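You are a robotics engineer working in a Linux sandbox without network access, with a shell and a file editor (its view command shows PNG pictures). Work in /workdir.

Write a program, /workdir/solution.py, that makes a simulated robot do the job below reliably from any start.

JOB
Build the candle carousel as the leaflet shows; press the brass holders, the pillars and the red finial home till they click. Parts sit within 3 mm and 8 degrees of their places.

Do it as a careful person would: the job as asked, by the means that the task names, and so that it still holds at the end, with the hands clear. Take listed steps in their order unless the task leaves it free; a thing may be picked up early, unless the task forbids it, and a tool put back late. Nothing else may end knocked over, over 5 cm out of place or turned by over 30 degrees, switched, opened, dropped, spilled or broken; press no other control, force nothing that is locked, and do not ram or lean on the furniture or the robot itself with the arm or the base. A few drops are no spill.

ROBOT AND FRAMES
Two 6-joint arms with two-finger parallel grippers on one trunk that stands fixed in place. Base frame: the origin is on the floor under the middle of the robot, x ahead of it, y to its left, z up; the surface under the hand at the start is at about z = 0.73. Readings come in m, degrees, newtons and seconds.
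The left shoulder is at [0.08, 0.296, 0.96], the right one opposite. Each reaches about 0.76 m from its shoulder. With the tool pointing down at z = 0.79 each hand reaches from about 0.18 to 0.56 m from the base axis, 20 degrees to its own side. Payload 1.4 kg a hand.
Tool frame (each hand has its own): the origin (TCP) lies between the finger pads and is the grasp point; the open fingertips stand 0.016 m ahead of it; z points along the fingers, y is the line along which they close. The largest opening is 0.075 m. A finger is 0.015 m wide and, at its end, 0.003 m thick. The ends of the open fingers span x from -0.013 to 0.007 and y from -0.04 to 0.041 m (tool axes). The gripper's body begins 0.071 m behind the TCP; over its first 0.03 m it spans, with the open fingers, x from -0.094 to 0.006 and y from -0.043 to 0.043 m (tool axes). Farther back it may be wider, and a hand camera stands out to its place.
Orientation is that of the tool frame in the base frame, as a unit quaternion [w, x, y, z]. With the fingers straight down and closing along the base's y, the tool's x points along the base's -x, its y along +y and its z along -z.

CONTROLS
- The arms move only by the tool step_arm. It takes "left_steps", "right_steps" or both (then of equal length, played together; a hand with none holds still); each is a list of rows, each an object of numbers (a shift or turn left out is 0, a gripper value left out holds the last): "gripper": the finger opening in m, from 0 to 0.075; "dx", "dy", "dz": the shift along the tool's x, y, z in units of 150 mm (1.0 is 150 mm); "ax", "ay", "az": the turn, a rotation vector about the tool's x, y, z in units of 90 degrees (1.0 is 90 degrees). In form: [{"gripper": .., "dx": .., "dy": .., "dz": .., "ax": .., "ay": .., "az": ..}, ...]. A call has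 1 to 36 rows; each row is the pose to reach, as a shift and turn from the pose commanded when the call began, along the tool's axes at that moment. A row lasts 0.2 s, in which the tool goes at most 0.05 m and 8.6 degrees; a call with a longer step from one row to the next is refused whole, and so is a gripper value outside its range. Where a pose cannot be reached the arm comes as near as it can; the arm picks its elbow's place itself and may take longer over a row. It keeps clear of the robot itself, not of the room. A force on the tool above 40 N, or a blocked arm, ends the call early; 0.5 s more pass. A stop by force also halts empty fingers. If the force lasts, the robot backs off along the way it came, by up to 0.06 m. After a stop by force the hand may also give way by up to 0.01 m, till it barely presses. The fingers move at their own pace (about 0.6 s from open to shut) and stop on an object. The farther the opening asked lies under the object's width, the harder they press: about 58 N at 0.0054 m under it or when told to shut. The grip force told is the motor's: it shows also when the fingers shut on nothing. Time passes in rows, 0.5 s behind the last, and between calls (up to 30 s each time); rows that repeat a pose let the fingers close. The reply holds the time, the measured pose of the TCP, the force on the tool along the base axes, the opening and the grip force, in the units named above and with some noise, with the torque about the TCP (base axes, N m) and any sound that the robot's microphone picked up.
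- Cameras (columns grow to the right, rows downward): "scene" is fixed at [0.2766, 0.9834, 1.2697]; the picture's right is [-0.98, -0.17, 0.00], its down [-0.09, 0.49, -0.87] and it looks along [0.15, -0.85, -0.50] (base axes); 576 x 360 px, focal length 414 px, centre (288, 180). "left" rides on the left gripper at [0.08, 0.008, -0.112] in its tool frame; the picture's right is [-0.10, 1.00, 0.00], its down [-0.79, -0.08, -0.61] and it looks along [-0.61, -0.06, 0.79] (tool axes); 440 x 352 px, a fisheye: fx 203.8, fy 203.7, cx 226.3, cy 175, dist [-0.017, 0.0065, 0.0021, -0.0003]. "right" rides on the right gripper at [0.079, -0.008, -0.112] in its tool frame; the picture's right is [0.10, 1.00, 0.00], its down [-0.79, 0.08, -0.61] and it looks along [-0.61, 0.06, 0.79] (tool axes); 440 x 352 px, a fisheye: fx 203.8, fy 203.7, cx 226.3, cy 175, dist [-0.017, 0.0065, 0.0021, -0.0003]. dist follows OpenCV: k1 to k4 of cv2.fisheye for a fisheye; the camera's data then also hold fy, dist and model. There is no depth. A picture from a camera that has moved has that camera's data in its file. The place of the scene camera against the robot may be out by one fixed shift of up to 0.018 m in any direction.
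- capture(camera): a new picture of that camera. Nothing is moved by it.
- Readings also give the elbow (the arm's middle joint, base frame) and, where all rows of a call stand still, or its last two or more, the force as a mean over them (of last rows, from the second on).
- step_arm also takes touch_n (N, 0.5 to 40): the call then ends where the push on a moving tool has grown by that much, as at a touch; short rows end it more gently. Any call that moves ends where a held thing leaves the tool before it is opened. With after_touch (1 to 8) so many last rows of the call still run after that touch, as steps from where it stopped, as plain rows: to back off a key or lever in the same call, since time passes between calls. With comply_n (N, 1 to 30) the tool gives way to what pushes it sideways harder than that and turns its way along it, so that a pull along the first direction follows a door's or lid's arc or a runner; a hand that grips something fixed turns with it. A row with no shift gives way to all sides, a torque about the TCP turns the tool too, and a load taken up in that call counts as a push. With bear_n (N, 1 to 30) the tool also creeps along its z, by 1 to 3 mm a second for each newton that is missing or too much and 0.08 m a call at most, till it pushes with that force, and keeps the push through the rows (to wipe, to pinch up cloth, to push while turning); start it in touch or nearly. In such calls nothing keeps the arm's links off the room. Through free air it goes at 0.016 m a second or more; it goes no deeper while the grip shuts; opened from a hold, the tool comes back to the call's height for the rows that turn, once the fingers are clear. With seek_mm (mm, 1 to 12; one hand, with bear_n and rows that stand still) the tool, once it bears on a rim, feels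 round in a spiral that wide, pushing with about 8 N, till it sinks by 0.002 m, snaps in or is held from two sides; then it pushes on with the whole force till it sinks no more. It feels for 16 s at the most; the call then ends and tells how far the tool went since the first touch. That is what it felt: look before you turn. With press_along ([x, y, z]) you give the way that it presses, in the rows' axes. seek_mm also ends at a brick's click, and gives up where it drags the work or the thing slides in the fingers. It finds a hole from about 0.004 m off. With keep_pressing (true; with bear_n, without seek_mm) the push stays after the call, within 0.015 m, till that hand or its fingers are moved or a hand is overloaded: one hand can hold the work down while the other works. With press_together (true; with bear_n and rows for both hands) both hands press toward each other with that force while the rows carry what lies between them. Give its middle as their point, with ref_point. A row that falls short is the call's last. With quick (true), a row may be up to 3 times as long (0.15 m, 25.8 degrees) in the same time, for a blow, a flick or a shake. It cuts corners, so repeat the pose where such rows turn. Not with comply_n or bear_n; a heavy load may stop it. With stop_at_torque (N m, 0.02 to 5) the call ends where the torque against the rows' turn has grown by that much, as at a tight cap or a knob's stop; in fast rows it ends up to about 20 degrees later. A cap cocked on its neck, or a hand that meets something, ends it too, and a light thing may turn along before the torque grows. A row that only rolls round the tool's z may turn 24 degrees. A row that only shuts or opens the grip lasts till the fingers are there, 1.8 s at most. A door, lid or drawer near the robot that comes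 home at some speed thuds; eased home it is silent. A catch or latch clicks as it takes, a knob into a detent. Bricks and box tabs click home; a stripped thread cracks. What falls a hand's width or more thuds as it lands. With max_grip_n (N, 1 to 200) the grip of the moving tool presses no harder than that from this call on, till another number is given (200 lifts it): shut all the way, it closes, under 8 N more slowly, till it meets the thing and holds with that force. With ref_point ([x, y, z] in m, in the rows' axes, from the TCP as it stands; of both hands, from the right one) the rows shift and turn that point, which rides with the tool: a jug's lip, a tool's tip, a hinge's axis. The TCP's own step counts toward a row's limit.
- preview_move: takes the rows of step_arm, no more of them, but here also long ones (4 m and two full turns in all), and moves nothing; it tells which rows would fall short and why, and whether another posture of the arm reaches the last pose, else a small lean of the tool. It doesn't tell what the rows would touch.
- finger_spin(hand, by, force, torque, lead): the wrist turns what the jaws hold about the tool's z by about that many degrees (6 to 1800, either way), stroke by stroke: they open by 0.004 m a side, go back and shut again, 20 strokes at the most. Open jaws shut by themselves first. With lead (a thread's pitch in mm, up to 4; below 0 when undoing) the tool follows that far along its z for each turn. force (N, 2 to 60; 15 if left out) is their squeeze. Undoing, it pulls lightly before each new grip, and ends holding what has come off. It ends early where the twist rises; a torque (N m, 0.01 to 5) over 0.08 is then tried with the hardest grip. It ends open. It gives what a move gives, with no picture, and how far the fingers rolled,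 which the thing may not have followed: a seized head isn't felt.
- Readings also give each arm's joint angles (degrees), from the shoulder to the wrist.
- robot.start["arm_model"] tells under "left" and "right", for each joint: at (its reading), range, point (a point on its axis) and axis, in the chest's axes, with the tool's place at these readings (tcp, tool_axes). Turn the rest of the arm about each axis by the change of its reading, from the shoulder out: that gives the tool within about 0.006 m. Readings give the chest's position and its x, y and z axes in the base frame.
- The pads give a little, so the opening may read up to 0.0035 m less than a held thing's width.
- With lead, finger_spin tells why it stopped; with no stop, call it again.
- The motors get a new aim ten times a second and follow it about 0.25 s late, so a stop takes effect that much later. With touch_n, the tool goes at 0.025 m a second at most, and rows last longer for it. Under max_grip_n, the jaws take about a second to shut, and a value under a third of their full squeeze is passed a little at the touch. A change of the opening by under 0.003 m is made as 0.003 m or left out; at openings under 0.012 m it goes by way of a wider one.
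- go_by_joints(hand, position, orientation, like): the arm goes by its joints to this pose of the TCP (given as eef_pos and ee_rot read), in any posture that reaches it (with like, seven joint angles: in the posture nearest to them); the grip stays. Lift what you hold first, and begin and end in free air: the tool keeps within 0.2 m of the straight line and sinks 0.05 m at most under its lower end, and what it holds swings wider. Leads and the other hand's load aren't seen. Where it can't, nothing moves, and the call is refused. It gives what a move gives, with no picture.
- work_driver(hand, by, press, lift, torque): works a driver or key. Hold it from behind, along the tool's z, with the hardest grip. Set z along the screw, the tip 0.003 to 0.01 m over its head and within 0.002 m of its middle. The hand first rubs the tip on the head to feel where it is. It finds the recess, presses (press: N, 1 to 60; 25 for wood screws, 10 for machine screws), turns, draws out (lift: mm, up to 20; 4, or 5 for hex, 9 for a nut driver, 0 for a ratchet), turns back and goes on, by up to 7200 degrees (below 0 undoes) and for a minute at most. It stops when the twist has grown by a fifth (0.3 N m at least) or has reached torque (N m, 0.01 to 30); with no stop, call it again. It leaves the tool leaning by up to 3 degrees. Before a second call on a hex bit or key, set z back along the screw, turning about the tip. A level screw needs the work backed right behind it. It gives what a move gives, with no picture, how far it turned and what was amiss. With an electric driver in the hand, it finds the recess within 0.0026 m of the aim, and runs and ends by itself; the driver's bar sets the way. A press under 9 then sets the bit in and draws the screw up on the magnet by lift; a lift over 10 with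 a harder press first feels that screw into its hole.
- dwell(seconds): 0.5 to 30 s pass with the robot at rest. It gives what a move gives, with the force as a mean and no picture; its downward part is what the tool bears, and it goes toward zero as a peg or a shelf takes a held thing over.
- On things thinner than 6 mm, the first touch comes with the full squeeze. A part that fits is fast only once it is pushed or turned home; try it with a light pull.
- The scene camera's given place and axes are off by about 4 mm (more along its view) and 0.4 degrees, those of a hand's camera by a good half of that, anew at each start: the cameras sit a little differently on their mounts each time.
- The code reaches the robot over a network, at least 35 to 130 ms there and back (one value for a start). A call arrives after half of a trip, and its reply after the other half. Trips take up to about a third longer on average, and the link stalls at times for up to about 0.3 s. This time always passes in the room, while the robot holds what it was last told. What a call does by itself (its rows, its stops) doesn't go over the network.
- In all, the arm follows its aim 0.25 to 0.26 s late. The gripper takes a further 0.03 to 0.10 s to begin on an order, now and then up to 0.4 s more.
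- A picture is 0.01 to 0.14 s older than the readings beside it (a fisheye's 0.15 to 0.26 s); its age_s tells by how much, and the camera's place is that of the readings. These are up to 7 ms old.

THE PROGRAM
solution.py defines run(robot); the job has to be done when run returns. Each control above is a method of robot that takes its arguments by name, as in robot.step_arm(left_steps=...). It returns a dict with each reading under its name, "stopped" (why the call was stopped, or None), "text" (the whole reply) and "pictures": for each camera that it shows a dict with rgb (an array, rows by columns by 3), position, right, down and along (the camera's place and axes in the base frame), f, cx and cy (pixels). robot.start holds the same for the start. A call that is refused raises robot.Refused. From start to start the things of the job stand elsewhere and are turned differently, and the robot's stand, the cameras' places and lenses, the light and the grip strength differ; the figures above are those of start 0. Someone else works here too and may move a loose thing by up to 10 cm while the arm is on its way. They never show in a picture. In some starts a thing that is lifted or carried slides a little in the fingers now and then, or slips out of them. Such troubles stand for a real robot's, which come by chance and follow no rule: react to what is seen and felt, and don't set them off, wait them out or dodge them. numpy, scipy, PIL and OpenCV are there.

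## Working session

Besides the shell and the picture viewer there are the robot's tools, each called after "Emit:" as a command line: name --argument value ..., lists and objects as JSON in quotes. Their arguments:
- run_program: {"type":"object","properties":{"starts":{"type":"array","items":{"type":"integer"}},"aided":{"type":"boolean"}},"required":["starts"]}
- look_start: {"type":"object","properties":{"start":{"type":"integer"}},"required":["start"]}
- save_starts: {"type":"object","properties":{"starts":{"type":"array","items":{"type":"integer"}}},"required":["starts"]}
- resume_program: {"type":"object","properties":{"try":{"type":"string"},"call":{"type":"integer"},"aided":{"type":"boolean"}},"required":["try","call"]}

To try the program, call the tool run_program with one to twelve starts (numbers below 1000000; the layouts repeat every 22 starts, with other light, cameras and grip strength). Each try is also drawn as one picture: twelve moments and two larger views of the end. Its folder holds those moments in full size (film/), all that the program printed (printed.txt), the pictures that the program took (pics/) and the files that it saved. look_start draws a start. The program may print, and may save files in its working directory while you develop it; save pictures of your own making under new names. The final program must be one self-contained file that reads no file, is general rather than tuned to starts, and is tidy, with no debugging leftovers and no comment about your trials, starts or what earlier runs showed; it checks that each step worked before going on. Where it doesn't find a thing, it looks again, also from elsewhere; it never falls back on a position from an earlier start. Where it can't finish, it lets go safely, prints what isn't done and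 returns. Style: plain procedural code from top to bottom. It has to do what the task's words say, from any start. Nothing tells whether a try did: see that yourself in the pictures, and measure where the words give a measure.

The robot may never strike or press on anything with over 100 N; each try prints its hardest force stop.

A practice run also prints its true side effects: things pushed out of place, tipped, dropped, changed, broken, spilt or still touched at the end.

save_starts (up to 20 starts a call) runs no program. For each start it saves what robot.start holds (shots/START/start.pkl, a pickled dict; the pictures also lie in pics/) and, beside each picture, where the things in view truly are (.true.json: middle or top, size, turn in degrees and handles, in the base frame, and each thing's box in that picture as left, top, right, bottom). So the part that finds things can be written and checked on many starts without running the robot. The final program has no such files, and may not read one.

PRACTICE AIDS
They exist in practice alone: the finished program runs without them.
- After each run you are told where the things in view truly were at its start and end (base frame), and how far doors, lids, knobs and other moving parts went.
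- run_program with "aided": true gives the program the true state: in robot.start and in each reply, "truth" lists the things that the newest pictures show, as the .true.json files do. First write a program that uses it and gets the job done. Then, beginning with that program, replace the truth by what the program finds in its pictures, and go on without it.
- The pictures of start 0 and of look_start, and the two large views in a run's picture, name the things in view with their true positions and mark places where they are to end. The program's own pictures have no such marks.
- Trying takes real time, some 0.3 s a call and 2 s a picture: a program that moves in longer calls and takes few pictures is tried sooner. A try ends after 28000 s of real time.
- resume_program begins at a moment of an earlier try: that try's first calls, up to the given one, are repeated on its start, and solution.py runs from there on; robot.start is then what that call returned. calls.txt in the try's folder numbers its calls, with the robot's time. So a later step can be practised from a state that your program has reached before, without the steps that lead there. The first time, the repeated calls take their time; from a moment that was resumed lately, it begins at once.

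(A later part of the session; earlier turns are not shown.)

```bash
cd /workdir && cat src/87_turn.py src/90_run.py src/72_seek.py
```

```text
# ---------------------------------------------------------------- turning the turntable

def azimuth(point):
    """Degrees about the spindle, from the side that faces the robot."""
    x, y = where('turntable')[:2, 3] - point[:2]
    return np.degrees(np.arctan2(y, x))


def strokes(wanted):
    """Ways to turn the turntable by its spindle, best first: the hand, its poses and the turn they give."""
    foot, yaws, found = where('turntable')[:3, 3], np.arange(-70, 71, 5) * np.sign(wanted), []
    for hand in SIDE:
        for lean in (25, 35, 45, 55):
            T = pointing(foot + UP * .133, yaws, lean) @ pose(-PAD + UP * .002)
            cost = strain(hand, 'turntable', T, .005)
            for count in range(2, min(int(round(abs(wanted) / 5)), 24) + 1):
                for first in range(len(yaws) - count):
                    worst = cost[first:first + count + 1].max()
                    if worst < 3:
                        found.append((worst - count / 8, hand, T[first:first + count + 1], 5 * count * np.sign(wanted)))
    return [way[1:] for way in sorted(found, key=lambda way: way[0])]


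def turn_spindle(robot, hand, T, turned):
    """One stroke: takes the spindle lightly at the first of the poses T and lets go at the last."""
    make_room(robot, hand)
    if not go(robot, hand, backed(T[0], .05), WIDE):
        return False
    follow_turntable([look(robot, hand, bare=True)])
    top = apply(where('turntable'), UP * .133) - where('turntable')[:3, 3]
    start = pose(.6 * top * [1, 1, 0]) @ T[0]
    glide(robot, hand, start, opening=.04)
    settle(robot, hand, PAD, apply(start, PAD), np.array([.0025, .0025, .004]), 2)
    grip(robot, hand, 0, 5)
    say('  spindle', hand, 'opening %.1f' % (ARM[hand]['opening'] * 1000), 'F', ARM[hand]['force'])  #D
    if holding(hand, 'turntable'):
        foot, before = pose(where('turntable')[:3, 3]), where(hand)
        arc = foot @ spin(2, np.radians(np.linspace(0, turned, len(T)))) @ inv(foot) @ before
        drive(robot, hand, ease(inverse(hand, arc), .008))
        put('turntable', where('turntable') @ spin(2, change(before, where(hand))[5]))
        say('  turned %.0f' % D(change(before, where(hand))[5]), 'miss', mm(change(arc[-1], where(hand))).round(1), 'F', ARM[hand]['force'])  #D
    grip(robot, hand, .04)
    glide(robot, hand, backed(where(hand), .06), .014)
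    grip(robot, hand, WIDE)
    follow_turntable([look(robot, hand, touched=True)])
    rekeep(1)  #D
    return True


def bring_hole(robot):
    """Turns the turntable until an empty hole faces the robot."""
    for _ in range(5):
        at = min([azimuth(seat_pose(seat)[:3, 3]) for seat in free_seats('fir')], key=abs)
        say('  hole at %.0f' % at)  #D
        if abs(at) < 20 or not any(turn_spindle(robot, *way) for way in strokes(-at)[:40:8]):
            return


# ---------------------------------------------------------------- the job

STEPS = {'holder': 4, 'pillar': 2, 'turntable': 1, 'fir': 3, 'candle': 4, 'crossbar': 1, 'fan': 1, 'finial': 1}
SPINDLE = 6  # mm from the mat to the seated spindle's foot


def free_seats(kind):
    """The seats for this kind of part that are still empty, the farthest from the robot first."""
    seats = {'holder': [('base', (x, y, 11.5)) for x, y in HOLDER_HOLES],
             'pillar': [('base', (x, y, 9)) for x, y in PILLAR_HOLES],
             'turntable': [('base', (0, 0, SPINDLE))],
             'fir': [('turntable', (float(x), float(y), 27)) for x, y in FIR_HOLES],
             'candle': [('base', (x, y, 24.2)) for x, y in HOLDER_HOLES],
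             'crossbar': [('base', (0, 0, 135))],
             'fan': [('turntable', (0, 0, 146))],
             'finial': [('turntable', (0, 0, 177))]}[kind]
    taken = [thing['seat'] for thing in WORLD.values() if thing['seated']]
    return sorted([seat for seat in seats if seat not in taken], key=lambda seat: seat_pose(seat)[0, 3] * (1 if kind == 'fir' else -1))


def seat_goals(kind, seat):
    """The poses in which a part may be put into its seat. The turntable may be turned; the crossbar may be rolled, to be within reach."""
    axis, degrees = {'turntable': (2, (-15, 0, 15, 30)), 'crossbar': (1, (0, -3, -6, -9))}.get(kind, (2, (0,)))
    return seat_pose(seat) @ spin(axis, np.radians(degrees))


def carry(robot, hand, name, seat, goals, detour):
    """Brings the held part to its seat, or to a rest from which it can be taken better."""
    thing = WORLD[name]
    for _ in range(4):
        if WORLD.get(name) is not thing or thing['parent'] != hand:
            return
        if not holding(hand, name):
            break
        make_room(robot, hand)
        square_up(name, where(hand))
        G = inv(thing['T'])[None]
        if thing['seat']:
            cost, goal = seating(hand, name, G, goals)
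            insert(robot, hand, name, seat, goal[0] if thing['kind'] == 'crossbar' and np.isfinite(cost[0]) else squared(name, seat, 0))
            continue
        cost, goal, final = choose(hand, name, G, goals, detour)
        if cost[0] > 7:
            cost, goal, final = choose(hand, name, G, goals, detours(name, goals))
        say('  carry', name, 'cost %.1f' % cost[0], 'to seat' if final[0] else 'to rest')  #D
        if not np.isfinite(cost[0]):
            break
        if final[0]:
            insert(robot, hand, name, seat, goal[0])
        elif not lay_down(robot, hand, name, goal[0]):
            detour = detours(name, goals)
    if WORLD.get(name) is thing and thing['parent'] == hand:
        if thing['seat']:
            leave(robot, hand, name, seat)
        else:
            put_away(robot, hand, name)


def put_away(robot, hand, name):
    """Lays a held part down wherever that is easiest: on one of its rests, else anyhow, else below the hand once that is clear of the base."""
    say('  put away', name, holding(hand, name))  #D
    for anyhow in (False, True, True) if holding(hand, name) else ():
        G = inv(WORLD[name]['T'])
        cost, goals = laying(hand, name, G[None], free_rests(name, G if anyhow else None))
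        for i in np.argsort(cost[0])[:3]:
            if holding(hand, name) and np.isfinite(cost[0, i]) and lay_down(robot, hand, name, goals[0, i]):
                return
    if holding(hand, name):
        any(go(robot, hand, pointing(in_kit(-80, SIDE[hand] * y, 150)[:3, 3], 0, 15)) for y in (260, 220, 300))
        Q = straight(hand, where(hand), raised(where(hand), TABLE - where(hand)[2, 3]), 100)
        free = np.cumprod((room(hand, Q, own_balls(hand), obstacles(hand)) > .001) & (leeway(Q) > 0)).sum()
        drive(robot, hand, ease(np.vstack([ARM[hand]['true'], Q[:free + 1]]), .008))
        let_go(robot, hand, name, None)
    lose(robot, name)


def advance(robot, kind):
    """One go at seating a part of this kind; tells whether there is a part to go on with."""
    checkpoint(kind)  #D
    loose = [name for name in PARTS if name.split()[0] == kind and not seated(name)]
    names = [name for name in loose if name in WORLD]
    if not names:
        survey(robot)
        return any(name in WORLD for name in loose)
    names = [name for name in names if WORLD[name]['seat']][:1] or names
    if kind == 'fir' and not WORLD[names[0]]['seat']:
        bring_hole(robot)
    seat = WORLD[names[0]]['seat'] or free_seats(kind)[0]
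    goals = seat_goals(kind, seat)
    cost, name = min((plan(name, goals)[0], name) for name in names)
    detour = detours(name, goals) if cost > 3.3 and not WORLD[name]['seat'] else None
    if detour is not None:
        cost, name = min((plan(name, goals, detour)[0], name) for name in names)
    say(kind.upper(), name, np.round(seat[1]), 'cost %.1f' % cost)  #D
    if np.isfinite(cost):
        hand = take(robot, name, goals, detour)
        if hand:
            carry(robot, hand, name, seat, goals, detour)
        return True
    for name in names:
        say('  no plan', name, rel(name))  #D
        WORLD[name]['boldness'] += 1
        if not look_closer(robot, name) and not WORLD[name]['seat']:
            lose(robot, name)
    return True


def assemble(robot):
    """Works on the first step of the leaflet that is not done, for as long as there is hope."""
    goes = {kind: 8 + 5 * count for kind, count in STEPS.items()}
    while kind := next((kind for kind in STEPS if free_seats(kind)), None):
        if goes[kind] <= 0:
            print(f'Stuck at the {kind} step. Not in place:', ', '.join(name for name in PARTS if not seated(name)))
            break
        goes[kind] -= 1 if advance(robot, kind) else 10
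        for arm in ARM.values():
            goes[kind], arm['jolts'] = goes[kind] - 2 * arm['jolts'], 0
    for hand in SIDE:
        park(robot, hand)


def run(robot):
    wake(robot)
    views = [find_kit(robot, hand) for hand in SIDE]
    if not all(views):
        print('Nothing is done: the kit was not found.')
        return
    survey(robot, views)
    assemble(robot)
# ---------------------------------------------------------------- finding loose parts

# how a part may lie: degrees between its axis and the vertical
RESTS = {'holder': (0, 42, 105, 180), 'fir': (0, 90, 101), 'finial': (0, 90, 114), 'candle': (0, 90), 'pillar': (0, 90),
         'turntable': (0, 29, 42, 108), 'fan': (0,), 'crossbar': (0,), 'base': (0,)}
SHADES = np.array([[.5, -.5, 0], [.5, .5, .35], [0, 0, 1]])


def shown(kind):
    return [body for body in SHAPES[kind] if body['role'] in VISIBLE]


def middle(name):
    return apply(where(name), apply(SHAPES[WORLD[name]['kind']][0]['T'], SHAPES[WORLD[name]['kind']][0]['middle']))


def resting(kind, R):
    """How high a part's origin lies above the ground when it is turned by R."""
    if kind == 'crossbar':
        return np.abs(R[..., 2, :]) @ SHAPES[kind][0]['size'] / 2 - R[..., 2, :] @ SHAPES[kind][0]['middle']
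    r, z = np.vstack([body['profile'] for body in shown(kind) if 'profile' in body]).T
    return (r * norm(R[..., :2, 2])[..., None] - z * R[..., 2, 2, None]).max(-1)


def grounds(X):
    """The heights of table, mat, base and turntable, each with the mask of the points X that may rest on it."""
    x, y, _ = apply(inv(where('kit')), X).T
    off_mat = np.maximum(np.abs(x + .02) - .17, np.abs(y) - .4)
    off_base = norm(X[:, :2] - where('base')[:2, 3]) - .108
    on_table = (x > -.245) & (x < .19) & (y < .455) & (y > -.58)
    return [(TABLE, on_table & (off_mat > -.003)), (MAT, (off_mat < .015) & (off_base > 0)), (MAT + .02, off_base < .005),
            (MAT + .04, (off_base < -.058) & seated('turntable'))]


def evidence(view, without):
    """For each material, from -1 to 1: how much more each pixel looks like it than like the known scene; and that scene's depth."""
    y, x = np.mgrid[:224:2, :view['mask'].shape[1]:2]
    scene, names = bodies(VISIBLE, without) + [b for b in bodies(('solid',)) if b['colour'] == 'room'], list(MATERIALS)
    depth, index = cast(scene, view['T'][:3, 3], rays(view, np.column_stack([x.ravel(), y.ravel()]) + .5))
    label = np.array([-1 if b['role'] == 'solid' else names.index(b['colour']) for b in scene] + [names.index('room')])[index]
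    depth, label = [a.reshape(x.shape).repeat(2, 0).repeat(2, 1) for a in (depth, label)]
    colours, usable = view['colours'][:224], (view['mask'][:224] > 0) & (label >= 0)
    mat = usable & (label == 0)
    shades = (colours - np.median(colours[mat] if mat.any() else colours.reshape(-1, 3), 0)) @ SHADES.T
    like = [(1 + (((shades - SHADES @ m[:3]) / m[3:]) ** 2).sum(2) / 5) ** -4 / np.prod(m[3:]) for m in MATERIALS.values()]
    for name, weight in (('white', 8000), ('rack', 1500)):
        like[names.index(name)] += weight * (view['image'][:224].min(2) > 230)
    like[names.index('red')] += like.pop()
    known = sum((cv2.dilate(np.float32(label == i), np.ones((3, 3))) + .05) * p for i, p in enumerate(like)) + 1
    return {name: np.float32((1.05 * p - known) / (.95 * p + known) * usable) for name, p in zip(names, like)}, depth


def sightings(kind, views, proofs, count):
    """The likeliest places of the middles of parts of this kind, by the colour of their main body."""
    body, step = shown(kind)[-1 if kind == 'fan' else 0], .004
    x, y = np.meshgrid(np.arange(-.27, .2, step), np.arange(-.58, .48, step), indexing='ij')
    X = apply(where('kit'), np.column_stack([x.ravel(), y.ravel(), 0 * x.ravel()]))
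    width = .06 if kind == 'fan' else .5 * norm(body['size'][::2]) if kind == 'crossbar' else .7 * body['profile'][:, 0].max()
    options = []
    for height in (0, .013, .03):
        total, seen = 0, .7
        for view, (proof, _) in zip(views, proofs):
            uv = project(view, (X + UP * height).reshape(x.shape + (3,)))
            total += lookup(np.pad(np.maximum(proof[body['colour']], 0), ((0, 1), (0, 0))), uv)
            seen += lookup(view['mask'], uv)
        options.append(cv2.GaussianBlur(np.float32(total / seen), (0, 0), .7 * width / step).ravel())
    score, found = np.max(options, 0) - 2 * ~np.any([ok for _, ok in grounds(X)], 0), []
    while len(found) < count and score.max() > .03:
        i = score.argmax()
        found.append(X[i] + UP * (0, .013, .03)[np.argmax(options, 0)[i]])
        score[norm(X - X[i]) < width + .018] = -2
    return found


def match(kind, views, proofs, point, radius):
    """Lays each way in which the part may rest near a point over the views; returns scores and poses, best first."""
    parts, turns = shown(kind), {'fan': range(0, 36, 6), 'crossbar': range(0, 180, 6)}.get(kind, range(0, 360, 15))
    R = np.array([spin(2, np.radians(a)) @ spin(1, np.radians(t)) for t in RESTS[kind] for a in (turns if t % 180 or kind in ('fan', 'crossbar') else [0])])
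    centre = SHAPES[kind][0]['middle']
    reach = max(norm(apply(b['T'], b['middle']) - centre) + b['reach'] for b in parts[:3])
    x, y = np.meshgrid(*[np.linspace(-radius, radius, 21)] * 2)
    X = point * [1, 1, 0] + np.column_stack([x.ravel(), y.ravel(), 0 * x.ravel()])
    X = np.vstack([X[ok] + UP * z for z, ok in grounds(X)])
    if not len(X):
        return []
    T = pose(UP * resting(kind, R[:, :3, :3])[:, None] - apply(R, centre[None])[:, 0] * [1, 1, 0]) @ R
    heights, total, area = apply(T, centre[None])[:, 0], np.zeros((len(T), len(X))), np.zeros(len(T))
    for view, (proof, depth) in zip(views, proofs):
        eye, at = view['T'][:3, 3], project(view, point)
        scale = 1.1 * view['f'][0] / norm(point - eye)
        if not lookup(cv2.dilate(view['mask'], np.ones((9, 9))), at[None]):
            continue
        pixel = max(reach * scale / 24, .7)
        inner, outer = [np.arange(-n, n + 1) * pixel for n in (int(reach * scale / pixel) + 2, int((reach + 1.5 * radius + .03) * scale / pixel) + 4)]
        D, uv = rays(view, at + np.dstack(np.meshgrid(inner, inner)).reshape(-1, 2)), at + np.dstack(np.meshgrid(outer, outer))
        open_ = lookup(np.float32(depth > norm(point - eye) - .015), uv) * (np.abs(uv - view['centre']) < [220, 175]).all(2) * (uv[..., 1] < 223)
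        patches = {b['colour']: np.float32(lookup(proof[b['colour']], uv) * open_) for b in parts}
        for i in range(len(T)):
            _, index = cast([dict(b, T=pose(point - heights[i]) @ T[i] @ b['T']) for b in parts], eye, D)
            label = np.array([b['colour'] for b in parts] + [''])[index].reshape(len(inner), -1)
            scores = sum(cv2.matchTemplate(patch, np.float32(label == colour), cv2.TM_CCORR) for colour, patch in patches.items())
            total[i] += lookup(scores, (project(view, X + heights[i]) - at) / pixel + (len(scores) - 1) / 2) * pixel ** 2
            in_sight = (lookup(view['mask'], uv) * open_)[len(scores) // 2:, len(scores) // 2:][:len(inner), :len(inner)]
            area[i] += (index >= 0).sum() * pixel ** 2 * in_sight[label != ''].mean()
    best = total.argmax(1)
    return sorted([(total[i, j] / (np.median(area) + 30), pose(X[j]) @ T[i]) for i, j in enumerate(best)], key=lambda item: -item[0])


def cover(name, views, proofs):
    """How well the colours within the thing's outline agree with it: the sum over its pixels in plain sight, and their number."""
    parts, total, area = [b for b in bodies(VISIBLE) if b['names'][0] == name], 0, 0
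    for view, (proof, depth) in zip(views, proofs):
        reach = max(norm(apply(b['T'], b['middle']) - middle(name)) + b['reach'] for b in parts)
        size = int(1.2 * view['f'][0] * reach / norm(middle(name) - view['T'][:3, 3]))
        offsets = np.arange(-size, size + 1, 1 + size // 40)
        uv = (project(view, middle(name)).round() + np.dstack(np.meshgrid(offsets, offsets)).reshape(-1, 2)).astype(int)
        uv = uv[(uv >= 0).all(1) & (uv < depth.shape[::-1]).all(1)]
        t, index = cast(parts, view['T'][:3, 3], rays(view, uv))
        seen = (t < depth[uv[:, 1], uv[:, 0]]) & (view['mask'][uv[:, 1], uv[:, 0]] > 0)
        if WORLD[name]['kind'] == 'crossbar':
            grazing = np.abs(rays(view, uv) @ where(name)[:3, 2]) < .3
            seen &= ~grazing | (apply(inv(where(name)), view['T'][:3, 3] + rays(view, uv) * np.minimum(t, 9)[:, None])[:, 2] < .0102)
        total += sum(proof[b['colour']][uv[:, 1], uv[:, 0]][seen & (index == i)].sum() for i, b in enumerate(parts)) * (1 + size // 40) ** 2
        area += seen.sum() * (1 + size // 40) ** 2
    return total, area


def face_holes(views, tip=None):
    """Turns the turntable to where its empty holes are darkest and its firs greenest. The tip of a sunken peg also marks a hole."""
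    T, turns = where('turntable'), np.radians(np.arange(0, 360, 2))
    X = apply(T @ spin(2, turns), np.array([[*FIR_HOLES[0], 34]]) / 1000)
    around, stem = X + np.vstack([np.zeros(3), .0057 * ring(1, 1)[0] @ T[:3, :3].T]), X + np.outer([.013, .027, .039], T[:3, 2])
    dark, green = np.zeros(len(X)) if tip is None else np.exp(-(norm((X - tip)[:, 0, :2]) / .004) ** 2), np.zeros(len(X))
    for view in views:
        proof, depth = evidence(view, ('turntable',))
        uv, front = project(view, around), np.float32(depth > norm(X - view['T'][:3, 3]).min() - .004) * view['mask'][:224]
        light, white = lookup(view['colours'], uv)[..., 2], lookup(proof['green'], uv).max(1) < 0
        dark += np.clip(np.sort(light[:, 1:], 1)[:, 1] - light[:, 0], 0, .5) * lookup(front, uv[:, 0]) * white
        green += lookup(proof['green'] * front, project(view, stem)).mean(1)
    dark, green = [sum(np.roll(a, i) for i in range(-n, n + 1)) / (2 * n + 1) for a, n in ((dark, 1), (green, 7))]
    firs = [apply(thing['T'], np.zeros(3)) for thing in WORLD.values() if thing['parent'] == 'turntable' and thing['kind'] == 'fir']
    score = sum(np.roll(.6 * green if any(norm(1000 * fir[:2] - hole) < 10 for fir in firs) else dark, -60 * i) for i, hole in enumerate(FIR_HOLES))
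    put('turntable', T @ spin(2, turns[np.argmax(score - .15 * np.minimum(turns, 2 * np.pi - turns))]))


def examine(name, views, guesses, doubt=None):
    """Measures a part from each of some guesses at its pose and keeps the best, with its lead over the best that lies otherwise.
    Tells whether edges and colours agree with that."""
    thing, proofs, results = WORLD[name], [evidence(view, (name,)) for view in views], []
    for T in guesses:
        put(name, T)
        shift = (3, 3, 4 if thing['kind'] == 'turntable' and len(views) > 1 else 1)
        free = {name: spread(shift, (.8, .8, 4) if abs(T[2, 2]) > .99 else (2.5, 2.5, 7)) if doubt is None else doubt}
        share = fit(free, views, wide=True)
        if thing['kind'] == 'turntable':
            face_holes(views)
            share = fit(free, views)
        results.append((share - .1 * (T[2, 2] < -.9) + .03 * (doubt is not None and not results),) + cover(name, views, proofs) + (where(name),))
    scale = np.median([area for _, _, area, _ in results]) + 30
    scores = [share + .5 * total / scale for share, total, _, _ in results]
    share, total, area, T = results[np.argmax(scores)]
    put(name, T)
    thing['lead'] = max(scores) - max([score for score, result in zip(scores, results) if angle(result[3][:3, 2], T[:3, 2]) > 25], default=0)
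    say('   examine', name, len(views), 'lead %.2f' % thing['lead'], ' '.join('t%.0f:%.2f+%.2f' % (angle(r[3][:3, 2], UP), r[0], r[1] / scale) for _, r in sorted(zip(scores, results), key=lambda x: -x[0])[:4]))  #D
    colour = total / (area + 30)
    return min(share, colour) > .15 and share + colour > .6 or share > (.45 if leash(thing['kind']) > .02 else .6) and colour > -.1


def distinct(matches, count):
    """The best matches for each way of resting, up to `count` of each that differ clearly in their heading."""
    kept = []
    for score, T in matches:
        alike = [other for other in kept if abs(other[2, 2] - T[2, 2]) < .01]
        if len(alike) < count and score > matches[0][0] - .3 and all(angle(T[:3, 2], other[:3, 2]) > 30 for other in alike):
            kept.append(T)
    return kept


def nearest(views, point, count):
    """The indices of the nearest views that show a point."""
    showing = [i for i, view in enumerate(views) if lookup(view['mask'], project(view, point[None]))[0]]
    return sorted(showing, key=lambda i: norm(views[i]['T'][:3, 3] - point))[:count]


def leash(kind):
    """How far from a sighting a part's middle may lie."""
    return .035 if kind in ('fan', 'turntable', 'crossbar', 'pillar', 'base') else .018


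def spot(names, views):
    """Enters those of the missing parts that the views show."""
    for kind in dict.fromkeys(name.split()[0] for name in names):
        wanted, proofs = [name for name in names if name.split()[0] == kind], [evidence(view, ()) for view in views]
        found = [([(.11, in_kit(*place))], [views[i] for i in nearest(views, in_kit(*place)[:3, 3] + .02 * UP, 3)]) for place in PACKED.get(kind, ())]
        for point in sightings(kind, views, proofs, len(wanted) + 3):
            near = nearest(views, point, 3)
            found.append((match(kind, [views[i] for i in near], [proofs[i] for i in near], point, leash(kind)), [views[i] for i in near]))
        for matches, near in sorted([item for item in found if all(item) and item[0][0][0] > .1], key=lambda item: -item[0][0][0]):
            point = apply(matches[0][1], SHAPES[kind][0]['middle'])
            if wanted and all(norm(middle(other) - point) > .02 for other in WORLD if WORLD[other]['kind'] == kind):
                add(wanted[0], matches[0][1])
                if examine(wanted[0], near, distinct(matches, 2)):
                    WORLD[wanted.pop(0)]['views'] = near
                else:
                    del WORLD[wanted[0]]


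def still_there(name, view):
    """Checks and refines a part's pose with a close view, and with the earlier ones if it has not moved."""
    thing, before, point = WORLD[name], where(name), middle(name)
    views, guesses = [view], [before]
    if not thing['parent']:
        proofs = [evidence(view, (name,))]
        matches, (total, area) = match(thing['kind'], views, proofs, point, .018), cover(name, views, proofs)
        matches = matches if matches and matches[0][0] > .2 else []
        stayed = total > .4 * (area + 30) or matches and norm(apply(matches[0][1], SHAPES[thing['kind']][0]['middle']) - point) < .014
        views += [old for old in thing['views'] if stayed and norm(old['T'][:3, 3] - view['T'][:3, 3]) > .04][:3]
        if thing['kind'] in ('pillar', 'candle') and abs(before[2, 2]) < .5:
            guesses.append(pose(point) @ spin(2, np.pi) @ pose(-point) @ before)
        guesses += distinct(matches, 3)
    if examine(name, views, guesses):
        thing['views'] = views
        return True
    put(name, before)
    return False


def hidden(name, view):
    """Whether most of a part is out of a view's sight."""
    X, eye = apply(where(name), load_balls(WORLD[name]['kind'])[:, :3]), view['T'][:3, 3]
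    in_sight = (cast(bodies(VISIBLE, [name]), eye, unit(X - eye))[0] > norm(X - eye)) * lookup(view['mask'], project(view, X))
    return WORLD[name]['kind'] != 'fan' and in_sight.mean() < .5


def look_closer(robot, name):
    """Checks a loose part with a close view from a new side."""
    point, views = middle(name), WORLD[name]['views']
    hand = min(SIDE, key=lambda h: norm(point - SHOULDER[h]))
    make_room(robot, hand)
    watch(robot, hand, point[None], point - (views[0]['T'] if views else where(hand))[:3, 3])
    view = look(robot, hand, bare=True)
    return still_there(name, view) or hidden(name, view)


PARTS = ['fan', 'turntable', 'crossbar',
         *(f'{kind} {i}' for kind, n in (('pillar', 2), ('fir', 3), ('holder', 4), ('candle', 4)) for i in range(n)), 'finial']
SURVEY = [('left', -120, 120), ('left', -90, 340), ('right', -120, -110), ('right', -60, -370)]


def survey(robot, views=(), near=None):
    """Looks over the table until every part is known; if given, first around the point `near`. Tells whether all are."""
    views = list(views)
    for attempt in range(3):
        places = [(hand, in_kit(x + 40 * attempt, y + 50 * (0, 1, -1)[attempt])[:3, 3]) for hand, x, y in SURVEY]
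        if near is not None and not attempt:
            hand = min(SIDE, key=lambda h: norm(near - SHOULDER[h]))
            places = [(hand, near + [0, y, 0]) for y in (-.06, .06)]
        for hand, point in places:
            make_room(robot, hand)
            views.append(look_down(robot, hand, point, 25 * (0, 1, -1)[attempt]))
        spot([name for name in PARTS if name not in WORLD], views)
        if all(name in WORLD for name in PARTS):
            return True
    return False
```

```bash
cd /workdir && cat src/70_find.py src/80_plan.py src/60_watch.py
```

```text
# ---------------------------------------------------------------- finding the kit

def in_kit(x, y, z=0):
    return where('kit') @ pose(np.array([x, y, z]) / 1000)


# where the parts that come in racks are packed
PACKED = {'crossbar': [(118, -240, 12)], 'candle': [(-145, -170 - 60 * i, 0) for i in range(4)], 'pillar': [(25, -165 - 65 * i, 3) for i in range(2)]}


def lay_out(T):
    """Enters the kit as it is packed."""
    WORLD.clear()
    add('kit', T)
    add('base', T, 'kit')
    for kind, places in PACKED.items():
        for i, place in enumerate(places):
            add(f'{kind} {i}' if len(places) > 1 else kind, in_kit(*place), 'kit')


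def guess_kit(view, count):
    """The poses within the robot's reach at which a plan of the kit matches a plan view of the picture best."""
    step, weights, scores, yaws = .005, np.array([1, .7, .25]), [], np.radians([0, -8, 8, -16, 16])
    X = np.dstack(np.meshgrid(np.arange(.07, .98, step), np.arange(-.75, .9, step), MAT + .008, indexing='ij'))
    seen = lookup(view['mask'], project(view, X)).astype(np.float32)
    picture = np.float32(lookup(view['colours'], project(view, X)) * weights * seen[..., None])
    P = np.dstack(np.meshgrid(np.arange(-46, 47) * step, np.arange(-90, 91) * step, 0, indexing='ij'))
    things = [b for b in SHAPES['kit'] + SHAPES['base'] if b['role'] != 'solid']
    colours = np.array([MATERIALS[b['colour']][:3] for b in things] + [MATERIALS['table'][:3]]) * weights
    for yaw in yaws:
        Y = P @ turn(UP * yaw)
        used = np.float32((np.abs(Y[..., :2] + [.02, 0]) < [.195, .43]).all(2))
        model = np.float32(colours[cast(things, 20 * UP, unit(Y.reshape(-1, 3) - 20 * UP))[1]].reshape(Y.shape) * used[..., None])
        n, both, squares, model_squares, *sums = [cv2.matchTemplate(np.ascontiguousarray(a), np.ascontiguousarray(b), cv2.TM_CCORR) for a, b in
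                                                  [(seen, used), (picture, model), ((picture ** 2).sum(2), used), (seen, (model ** 2).sum(2))]
                                                  + [(picture[..., c], used) for c in range(3)] + [(seen, model[..., c]) for c in range(3)]]
        a, b = np.array(sums[:3]), np.array(sums[3:])
        spreads = np.maximum((n * squares - (a * a).sum(0)) * (n * model_squares - (b * b).sum(0)), 1e5)
        scores.append((n * both - (a * b).sum(0)) / np.sqrt(spreads) * np.minimum(n / 5000, 1) - .3 * abs(yaw))
    score, X, found = np.max(scores, 0), X[46:-46, 90:-90], []
    for _ in range(count):
        i = np.unravel_index(score.argmax(), score.shape)
        found.append(pose((*X[i][:2], MAT)) @ spin(2, yaws[np.argmax(scores, 0)[i]]))
        score[norm(X - X[i]) < .07] = -2
    return found


# bearing from the shoulder, distance, tilt and yaw of poses that overlook the table (left arm; mirrored for the right)
OVERLOOKS = [(-35, .3, 12, -15), (0, .38, 22, 0), (-50, .23, 0, -10), (5, .19, 0, 0), (42, .28, 6, 10)]


def overlook(hand, toward, reach, tilt, yaw):
    point = SHOULDER[hand] + reach * turn(UP * np.radians(SIDE[hand] * toward))[:, 0] + UP * (.05 if tilt > 10 else .025)
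    return pointing(point, SIDE[hand] * yaw, tilt)


def parking(hand):
    """Two raised poses at the hand's own side, as far out as there is room for."""
    yaws = SIDE[hand] * np.array([8, 0, -10, -20])
    T = pointing(SHOULDER[hand] + apply(spin(2, np.radians(yaws)), [(.25, 0, .1)])[:, 0], yaws, 35)
    walls = [body for body in bodies(('solid',)) if body['colour'] == 'room']
    return T[np.argsort(-gaps(hand, inverse(hand, T), hand_balls(WIDE), walls, 0, .035), kind='stable')[:2]]


def park(robot, hand):
    """Takes a hand out of the way; tells whether it is there."""
    T = parking(hand)
    return norm(T[:, :3, 3] - where(hand)[:3, 3]).min() < .02 or any(go(robot, hand, place, WIDE) for place in T)


def make_room(robot, hand):
    """Parks the other hand, for which this one may have to step back first."""
    if not park(robot, OTHER[hand]) and not laden(hand):
        park(robot, hand)
        park(robot, OTHER[hand])


def look_down(robot, hand, point, swing=0, n=3000):
    """A view from high above on a point of the table."""
    toward, point = bearing(hand, point), np.r_[point[:2], MAT]
    yaw = toward / 2 + SIDE[hand] * swing + RNG.uniform(-40, 40, n)
    places = apply(pose(SHOULDER[hand]) @ spin(2, np.radians(toward + RNG.uniform(-35, 35, n))), RNG.uniform((.16, 0, .025), (.42, 0, .05), (n, 1, 3)))
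    T = pointing(places[:, 0], yaw, RNG.uniform(-20, 40, n))
    seen, Q = apply(inv(T @ ARM[hand]['mount']), point[None])[:, 0], inverse(hand, T)
    cost = (angle(seen, np.array([0, -.25, 1])) / 12) ** 2 + norm(seen) / .03 + ((yaw - toward / 2 - SIDE[hand] * swing) / 25) ** 2
    good = np.nonzero(leeway(Q) > 5)[0]
    good = good[np.argsort(cost[good])][:300]
    for i in good[room(hand, Q[good], own_balls(hand), obstacles(hand)) > .025][:4]:
        if go(robot, hand, T[i], WIDE):
            break
    return look(robot, hand, bare=ARM[hand]['opening'] > WIDE - .002)


def find_kit(robot, hand):
    """Ties an arm to the kit, and enters the kit if it is not known yet; returns the view that did it, or None."""
    known = 'kit' in WORLD
    for place in OVERLOOKS:
        go(robot, hand, overlook(hand, *place), WIDE)
        view = shoot(robot, hand, bare=True)
        expected = view['T']
        for guess in guess_kit(view, 4) + ([where('kit')] if known else []):
            if not known:
                lay_out(guess)
            view['T'] = where('kit') @ inv(guess) @ expected
            for _ in range(2):
                locate(view, spread((12, 12, 7), 2.5), spread(.01, .01))
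            say('  kit', hand, guess[:2, 3], 'fit %.2f' % view['fit'])  #D
            if view['fit'] > .45:
                if not known:
                    camera = inv(where('kit')) @ view['T']
                    kit = expected @ inv(camera)
                    lay_out(pose((*kit[:2, 3], MAT)) @ spin(2, rotvec(kit[:3, :3])[2]))
                    view['T'] = where('kit') @ camera
                learn(hand, error_gain(hand, ARM[hand]['true'], expected[:3, 3]), expected, view)
                return view
        if not known:
            WORLD.clear()
    return None


# ---------------------------------------------------------------- choosing how to hold a part

PAD = np.array([-.002, 0, .008])
# in mm: the width between the pads, the opening to come and go with, the places along the part to hold it by, and how deep it sits in its seat
GRIPS = {'holder': (21.4, 40, (21, 24), 9), 'pillar': (17.6, 32, (62, 82, 117), 11), 'turntable': (7, 32, (100, 130), 23.5),
         'fir': (26, 39, (20, 24), 7), 'candle': (14, 28, (38, 48), 16), 'crossbar': (25, 36, (-68, -26, 0, 18, 26, 68), 58),
         'fan': (30, 44, (27, 30), 40), 'finial': (19.6, 33, (9, 12, 15), 9)}
# the rests on which a part may be laid down for a new grip
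LAYS = {'holder': (42, 105), 'fir': (90,), 'finial': (0, 90), 'candle': (90,), 'pillar': (90,), 'turntable': (29,), 'fan': (0,), 'crossbar': (0,)}
REGRIP = 1.6  # the cost of laying a part down for a better grip
TUMBLE = 12  # the cost of laying it down anyhow, to see how it comes to rest


def likes(kind):
    """The turns about its axis that leave a part alike."""
    return spin(2, np.radians(range(0, 360, {'turntable': 120, 'crossbar': 180}.get(kind, 10))))


@functools.cache
def holds(kind):
    """The ways to hold a part, as tool poses in its frame."""
    width, _, places, _ = GRIPS[kind]
    if kind == 'crossbar':
        return np.array([pose((0, y / 1000, .005)) @ spin(1, np.radians(across)) @ pointing(np.zeros(3), 90, along) @ pose(-PAD - UP * less)
                         for y in places for along in range(-32, 49, 8) for across in (0, 12, -12, 18, -18, 22, -22, 25, -25, 28, -28, 31, -31)
                         for less in (.002, .004, .0065)[:2 if across else 3]])
    yaws, shallow, palm = (range(0, 120, 12), (0,), .015) if kind == 'turntable' else ((0,), (0, .003), .004)
    limit = 175 if kind in ('finial', 'fir') else 119
    G = np.array([pointing(UP * s / 1000, yaw, tilt) @ pose(-PAD - UP * less)
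                  for s in places for tilt in range(-limit, limit + 1, 7) for yaw in yaws for less in shallow])
    balls = hand_balls(width / 1000)
    X = apply(G, balls[:, :3]).reshape(-1, 3)
    gap = np.min([distance(body, X) for body in SHAPES[kind] if 'profile' in body], 0).reshape(len(G), -1) - balls[:, 3]
    by_flange = [pointing(UP * .0107, 0, tilt) @ pose(-PAD) for tilt in range(-175, 180, 10) if kind == 'holder' and abs(tilt) > 50]
    return np.array([*G[(gap > np.where(balls[:, 2] < -.07, palm, -.0007)).all(1)], *by_flange])


def awkward(kind, G):
    """How ill the holds G suit the seating of a part. The crossbar may tip over between pads that do not lie flat on its sides."""
    lean, roll = np.degrees(np.arctan2(-G[:, 2, 0], -G[:, 2, 2])), np.abs(G[:, 2, 1])
    pad = apply(G, PAD[None])[:, 0]
    loose = 80 * np.abs(pad[:, 2] - .005) + (pad[:, 1] / .08) ** 2 + 2.5 * (roll > .1) + 4 * (roll > .45) if kind == 'crossbar' else 80 * norm(pad[:, :2])
    return (lean / np.where(lean > 0, 50, 32)) ** 2 + (roll / .45) ** 2 + (norm(pad) / .14) ** 2 + loose


def backed(T, length):
    return T @ pose((0, 0, -length))


def opening_for(name):
    return GRIPS[WORLD[name]['kind']][1] / 1000 - .0015 * min(WORLD[name]['boldness'], 3)


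def strain(hand, name, T, rise):
    """How tight it is for the open hand to reach the tool poses T along its fingers, and to rise from them; infinite where it cannot."""
    shape, T, boldness = T.shape[:-2], T.reshape(-1, 4, 4), WORLD[name]['boldness']
    give = min(boldness, 3)
    cost, live = np.full(len(T), np.inf), np.nonzero(T[:, 2, 2] < -.2)[0]
    live = live[leeway(inverse(hand, T[live])) + give > 2]
    T = T[live]
    Q = inverse(hand, np.array([T, backed(T, .02), backed(T, .05), pose(UP * rise / 2) @ T, pose(UP * rise) @ T]))
    slack, gap = leeway(Q).min(0) + give, np.full(len(live), .015)
    scene = obstacles(hand, [name], False) + arm_bodies(OTHER[hand], inverse(OTHER[hand], parking(OTHER[hand])[0]), WIDE, -8)
    balls = hand_balls(opening_for(name))
    for q in Q:
        good = (slack > 2) & (gap > .0005)
        gap[good] = np.minimum(gap[good], room(hand, q[good], balls, scene, .007 - .002 * give, .015) + .0008 * min(boldness, 6))
    good = (slack > 2) & (gap > .0005)
    stretch = np.maximum(62 - np.degrees(Q[0, good, 2]), 0) / 25
    cost[live[good]] = (.003 / (gap[good] + .001)) ** 2 + (4 / slack[good]) ** 2 + stretch ** 2
    return cost.reshape(shape)


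def seating(hand, name, G, seats):
    """For each hold: the cost of the best way to seat the part, and the part's pose then."""
    kind = WORLD[name]['kind']
    goals = (np.array(seats)[:, None] @ likes(kind)).reshape(-1, 4, 4)
    cost = 2 * strain(hand, name, goals @ G[:, None], GRIPS[kind][3] / 1000 + .014) + .4 * angle(goals[:, :3, 2], goals[0, :3, 2])
    return cost.min(1) + awkward(kind, G), goals[cost.argmin(1)]


def free_rests(name, G=None, n=3000):
    """Poses in which the part could lie on the mat, clear of all else; given a hold, those in which that hold points down."""
    kind, headings = WORLD[name]['kind'], RNG.uniform(-180, 180, n)
    if G is None:
        R, lift = spin(2, np.radians(headings)) @ spin(1, np.radians(RNG.choice(LAYS[kind], n))), 0
    else:
        R, lift = pointing(np.zeros(3), headings / 3, RNG.uniform(0, 35, n)) @ pose(R=G[:3, :3].T), RNG.uniform(0, .012, n)
    T = where('kit') @ pose(np.column_stack([RNG.uniform(-.16, .05, n), RNG.uniform(-.36, .36, n), resting(kind, R[:, :3, :3]) + lift])) @ R
    balls = load_balls(kind)
    X = apply(T, balls[:, :3]).reshape(-1, 3)
    gap = np.min([distance(b, X) for b in bodies(('seen', 'solid'), [name]) if b['colour'] != 'mat'], 0).reshape(n, -1) - balls[:, 3]
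    on_mat = (np.abs(apply(inv(where('kit')), X)[:, :2] + [.02, 0]) < [.16, .39]).all(1).reshape(n, -1)
    gap = np.minimum(gap.min(1), .018) * on_mat.all(1)
    order = np.argsort(-gap, kind='stable')[:max(45000 // len(holds(kind)), 40)]
    return T[order[gap[order] > .008]]


def laying(hand, name, G, rests):
    """The cost of the hand at each rest with each hold, and the part's pose then. The crossbar may be set on its edge, to fall flat."""
    kind = WORLD[name]['kind']
    goals = rests[:, None] @ spin(2, np.radians([0, 120, 240] if kind == 'turntable' else [0, 180]))
    if kind == 'crossbar':
        goals = np.hstack([goals @ pose(UP * .012 * abs(np.sin(a))) @ spin(1, a) for a in np.radians([0, 14, -14, 28, -28])])
    cost = strain(hand, name, goals @ G[:, None, None], .03) + .02 * angle(goals[..., :3, 2], goals[:, :1, :3, 2]) * (kind == 'crossbar')
    return cost.min(2), goals[np.arange(len(rests)), cost.argmin(2)]


def detours(name, seats):
    """Rests for the part, each with the cost of seating it from there."""
    rests, G = free_rests(name), holds(WORLD[name]['kind'])
    G = G[np.abs(G[:, 2, 1]) < .1]
    direct, at_rest = [np.concatenate([costs(hand, name, G, goals)[0] for hand in SIDE]) for costs, goals in ((seating, seats), (laying, rests))]
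    onward = direct
    for _ in range(2):
        values = (at_rest + onward[:, None]).min(0) + REGRIP
        onward = np.minimum(direct, (at_rest + values).min(1))
    return rests[np.isfinite(values)], values[np.isfinite(values)]


def choose(hand, name, G, seats, detour):
    """For each hold: the cost of the rest of the work, the pose to bring the part to, and whether that is its seat."""
    cost, goals = seating(hand, name, G, seats)
    if detour is None or not len(detour[0]):
        return cost, goals, np.full(len(G), True)
    lay, poses = laying(hand, name, G, detour[0])
    best, ways = (lay + detour[1]).argmin(1), np.arange(len(G))
    via = lay[ways, best] + detour[1][best]
    return np.minimum(cost, via), np.where((cost <= via)[:, None, None], goals, poses[ways, best]), cost <= via


def plan(name, seats, detour=None):
    """The best way to take a loose part: its cost, the hand and the tool's pose."""
    kind, options = WORLD[name]['kind'], [(np.inf, None, None)]
    for hand in SIDE:
        T = where(name) @ likes(kind) @ holds(kind)[:, None]
        taking = strain(hand, name, T, .04)
        for tried in TRIED.get(name, ()):
            across = angle(T[..., :3, 1], tried[:3, 1])
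            taking += 1.5 * np.exp(-(np.minimum(across, 180 - across) + angle(T[..., :3, 2], tried[:3, 2])) / 25)
        ways = np.nonzero(np.isfinite(taking.min(1)))[0]
        if len(ways):
            cost = taking[ways].min(1) + np.minimum(choose(hand, name, holds(kind)[ways], seats, detour)[0], TUMBLE)
            way = ways[cost.argmin()]
            options.append((cost.min(), hand, T[way, taking[way].argmin()]))
    return min(options, key=lambda option: option[0])


# ---------------------------------------------------------------- choosing where to look from

def vantages(hand, X, across, ahead, margin, n=2500):
    """Tool poses, best first, from which this hand's camera sees the points X and much of the kit, if it can square to the
    direction `across`. They keep clear of the other arm, also at the joint angles `ahead`."""
    target, mount, other = X.mean(0), ARM[hand]['mount'], OTHER[hand]
    heading, rise = bearing(hand, target) + RNG.uniform(-110, 110, n), RNG.uniform(8 if target[2] < MAT + .1 else -5, 60, n)
    reach = RNG.uniform(.13, .33, n)
    sight = (spin(2, np.radians(heading)) @ spin(1, np.radians(rise)))[:, :3, 0]
    eye = target - sight * reach[:, None]
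    T = pointing(np.zeros(3), heading + RNG.uniform(-45, 45, n), 90 - rise - RNG.uniform(-5, 40, n))
    T[:, :3, 3] = eye - T[:, :3, :3] @ mount[:3, 3]
    seen, Q = unit(apply(inv(T @ mount), X)), inverse(hand, T)
    clear = (seen[..., 1] < -.2) | ((np.abs(seen[..., 0]) < .18) & (seen[..., 1] < .05))
    good = (leeway(Q) > 4) & (clear & (seen[..., 2] > .76)).all(1)
    T, Q, eye, sight, reach = T[good], Q[good], eye[good], sight[good], reach[good]
    if not len(T):
        return T
    scene = obstacles(hand) + [body for q in ahead for body in arm_bodies(other, q, WIDE, margin)]
    load = [name for name in WORLD if WORLD[name]['parent'] == other]
    gap = room(hand, Q, own_balls(hand), scene + [dict(b, T=pose(-.05 * UP) @ b['T']) for b in bodies(('seen', 'solid')) if b['names'][0] in load])
    balls, radius = arm_balls(other, ARM[other]['true'], hand_balls(ARM[other]['opening']))
    scene, in_sight = [b for b in bodies(('seen',)) if b['names'][0] not in load], np.zeros(len(T))
    for x in X:
        D = unit(eye - x)
        blocked = ((balls - x) @ D.T > 0) & (norm(balls - x)[:, None] ** 2 - ((balls - x) @ D.T) ** 2 < (radius[:, None] + .002) ** 2)
        in_sight += ~blocked.any(0) & (cast([b for b in scene if distance(b, x[None])[0] > .001], x, D)[0] > reach)
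    marks = unit(apply(inv(T @ mount), apply(where('base'), .108 * ring(1, .5)[0] + .02 * UP)))
    kit = ((marks[..., 1] < .15) & (marks[..., 2] > .62)).mean(1)
    score = in_sight / len(X) * .13 / reach * np.minimum(gap / .03, 1) * (.3 + .7 * kit) * (.15 + np.cross(sight, unit(across * [1, 1, 0]))[:, 2] ** 2)
    score *= np.clip(.6 - sight[:, 2] + (target[2] > MAT + .1), 0, 1)
    order = np.argsort(.08 * travel(Q, ARM[hand]['true']) - score)
    return T[order[gap[order] > .018]]


def watch(robot, hand, X, across, ahead=()):
    """Takes the hand to a place from which its camera sees the points X, and at which it is not in the other arm's way."""
    for margin in (0, 30, 55):
        any(go(robot, hand, T, WIDE) for T in vantages(hand, X, across, ahead, margin)[:5])
        if not len(ahead) or 'other arm' not in preview(robot, OTHER[hand], np.array(ahead)):
            return
```

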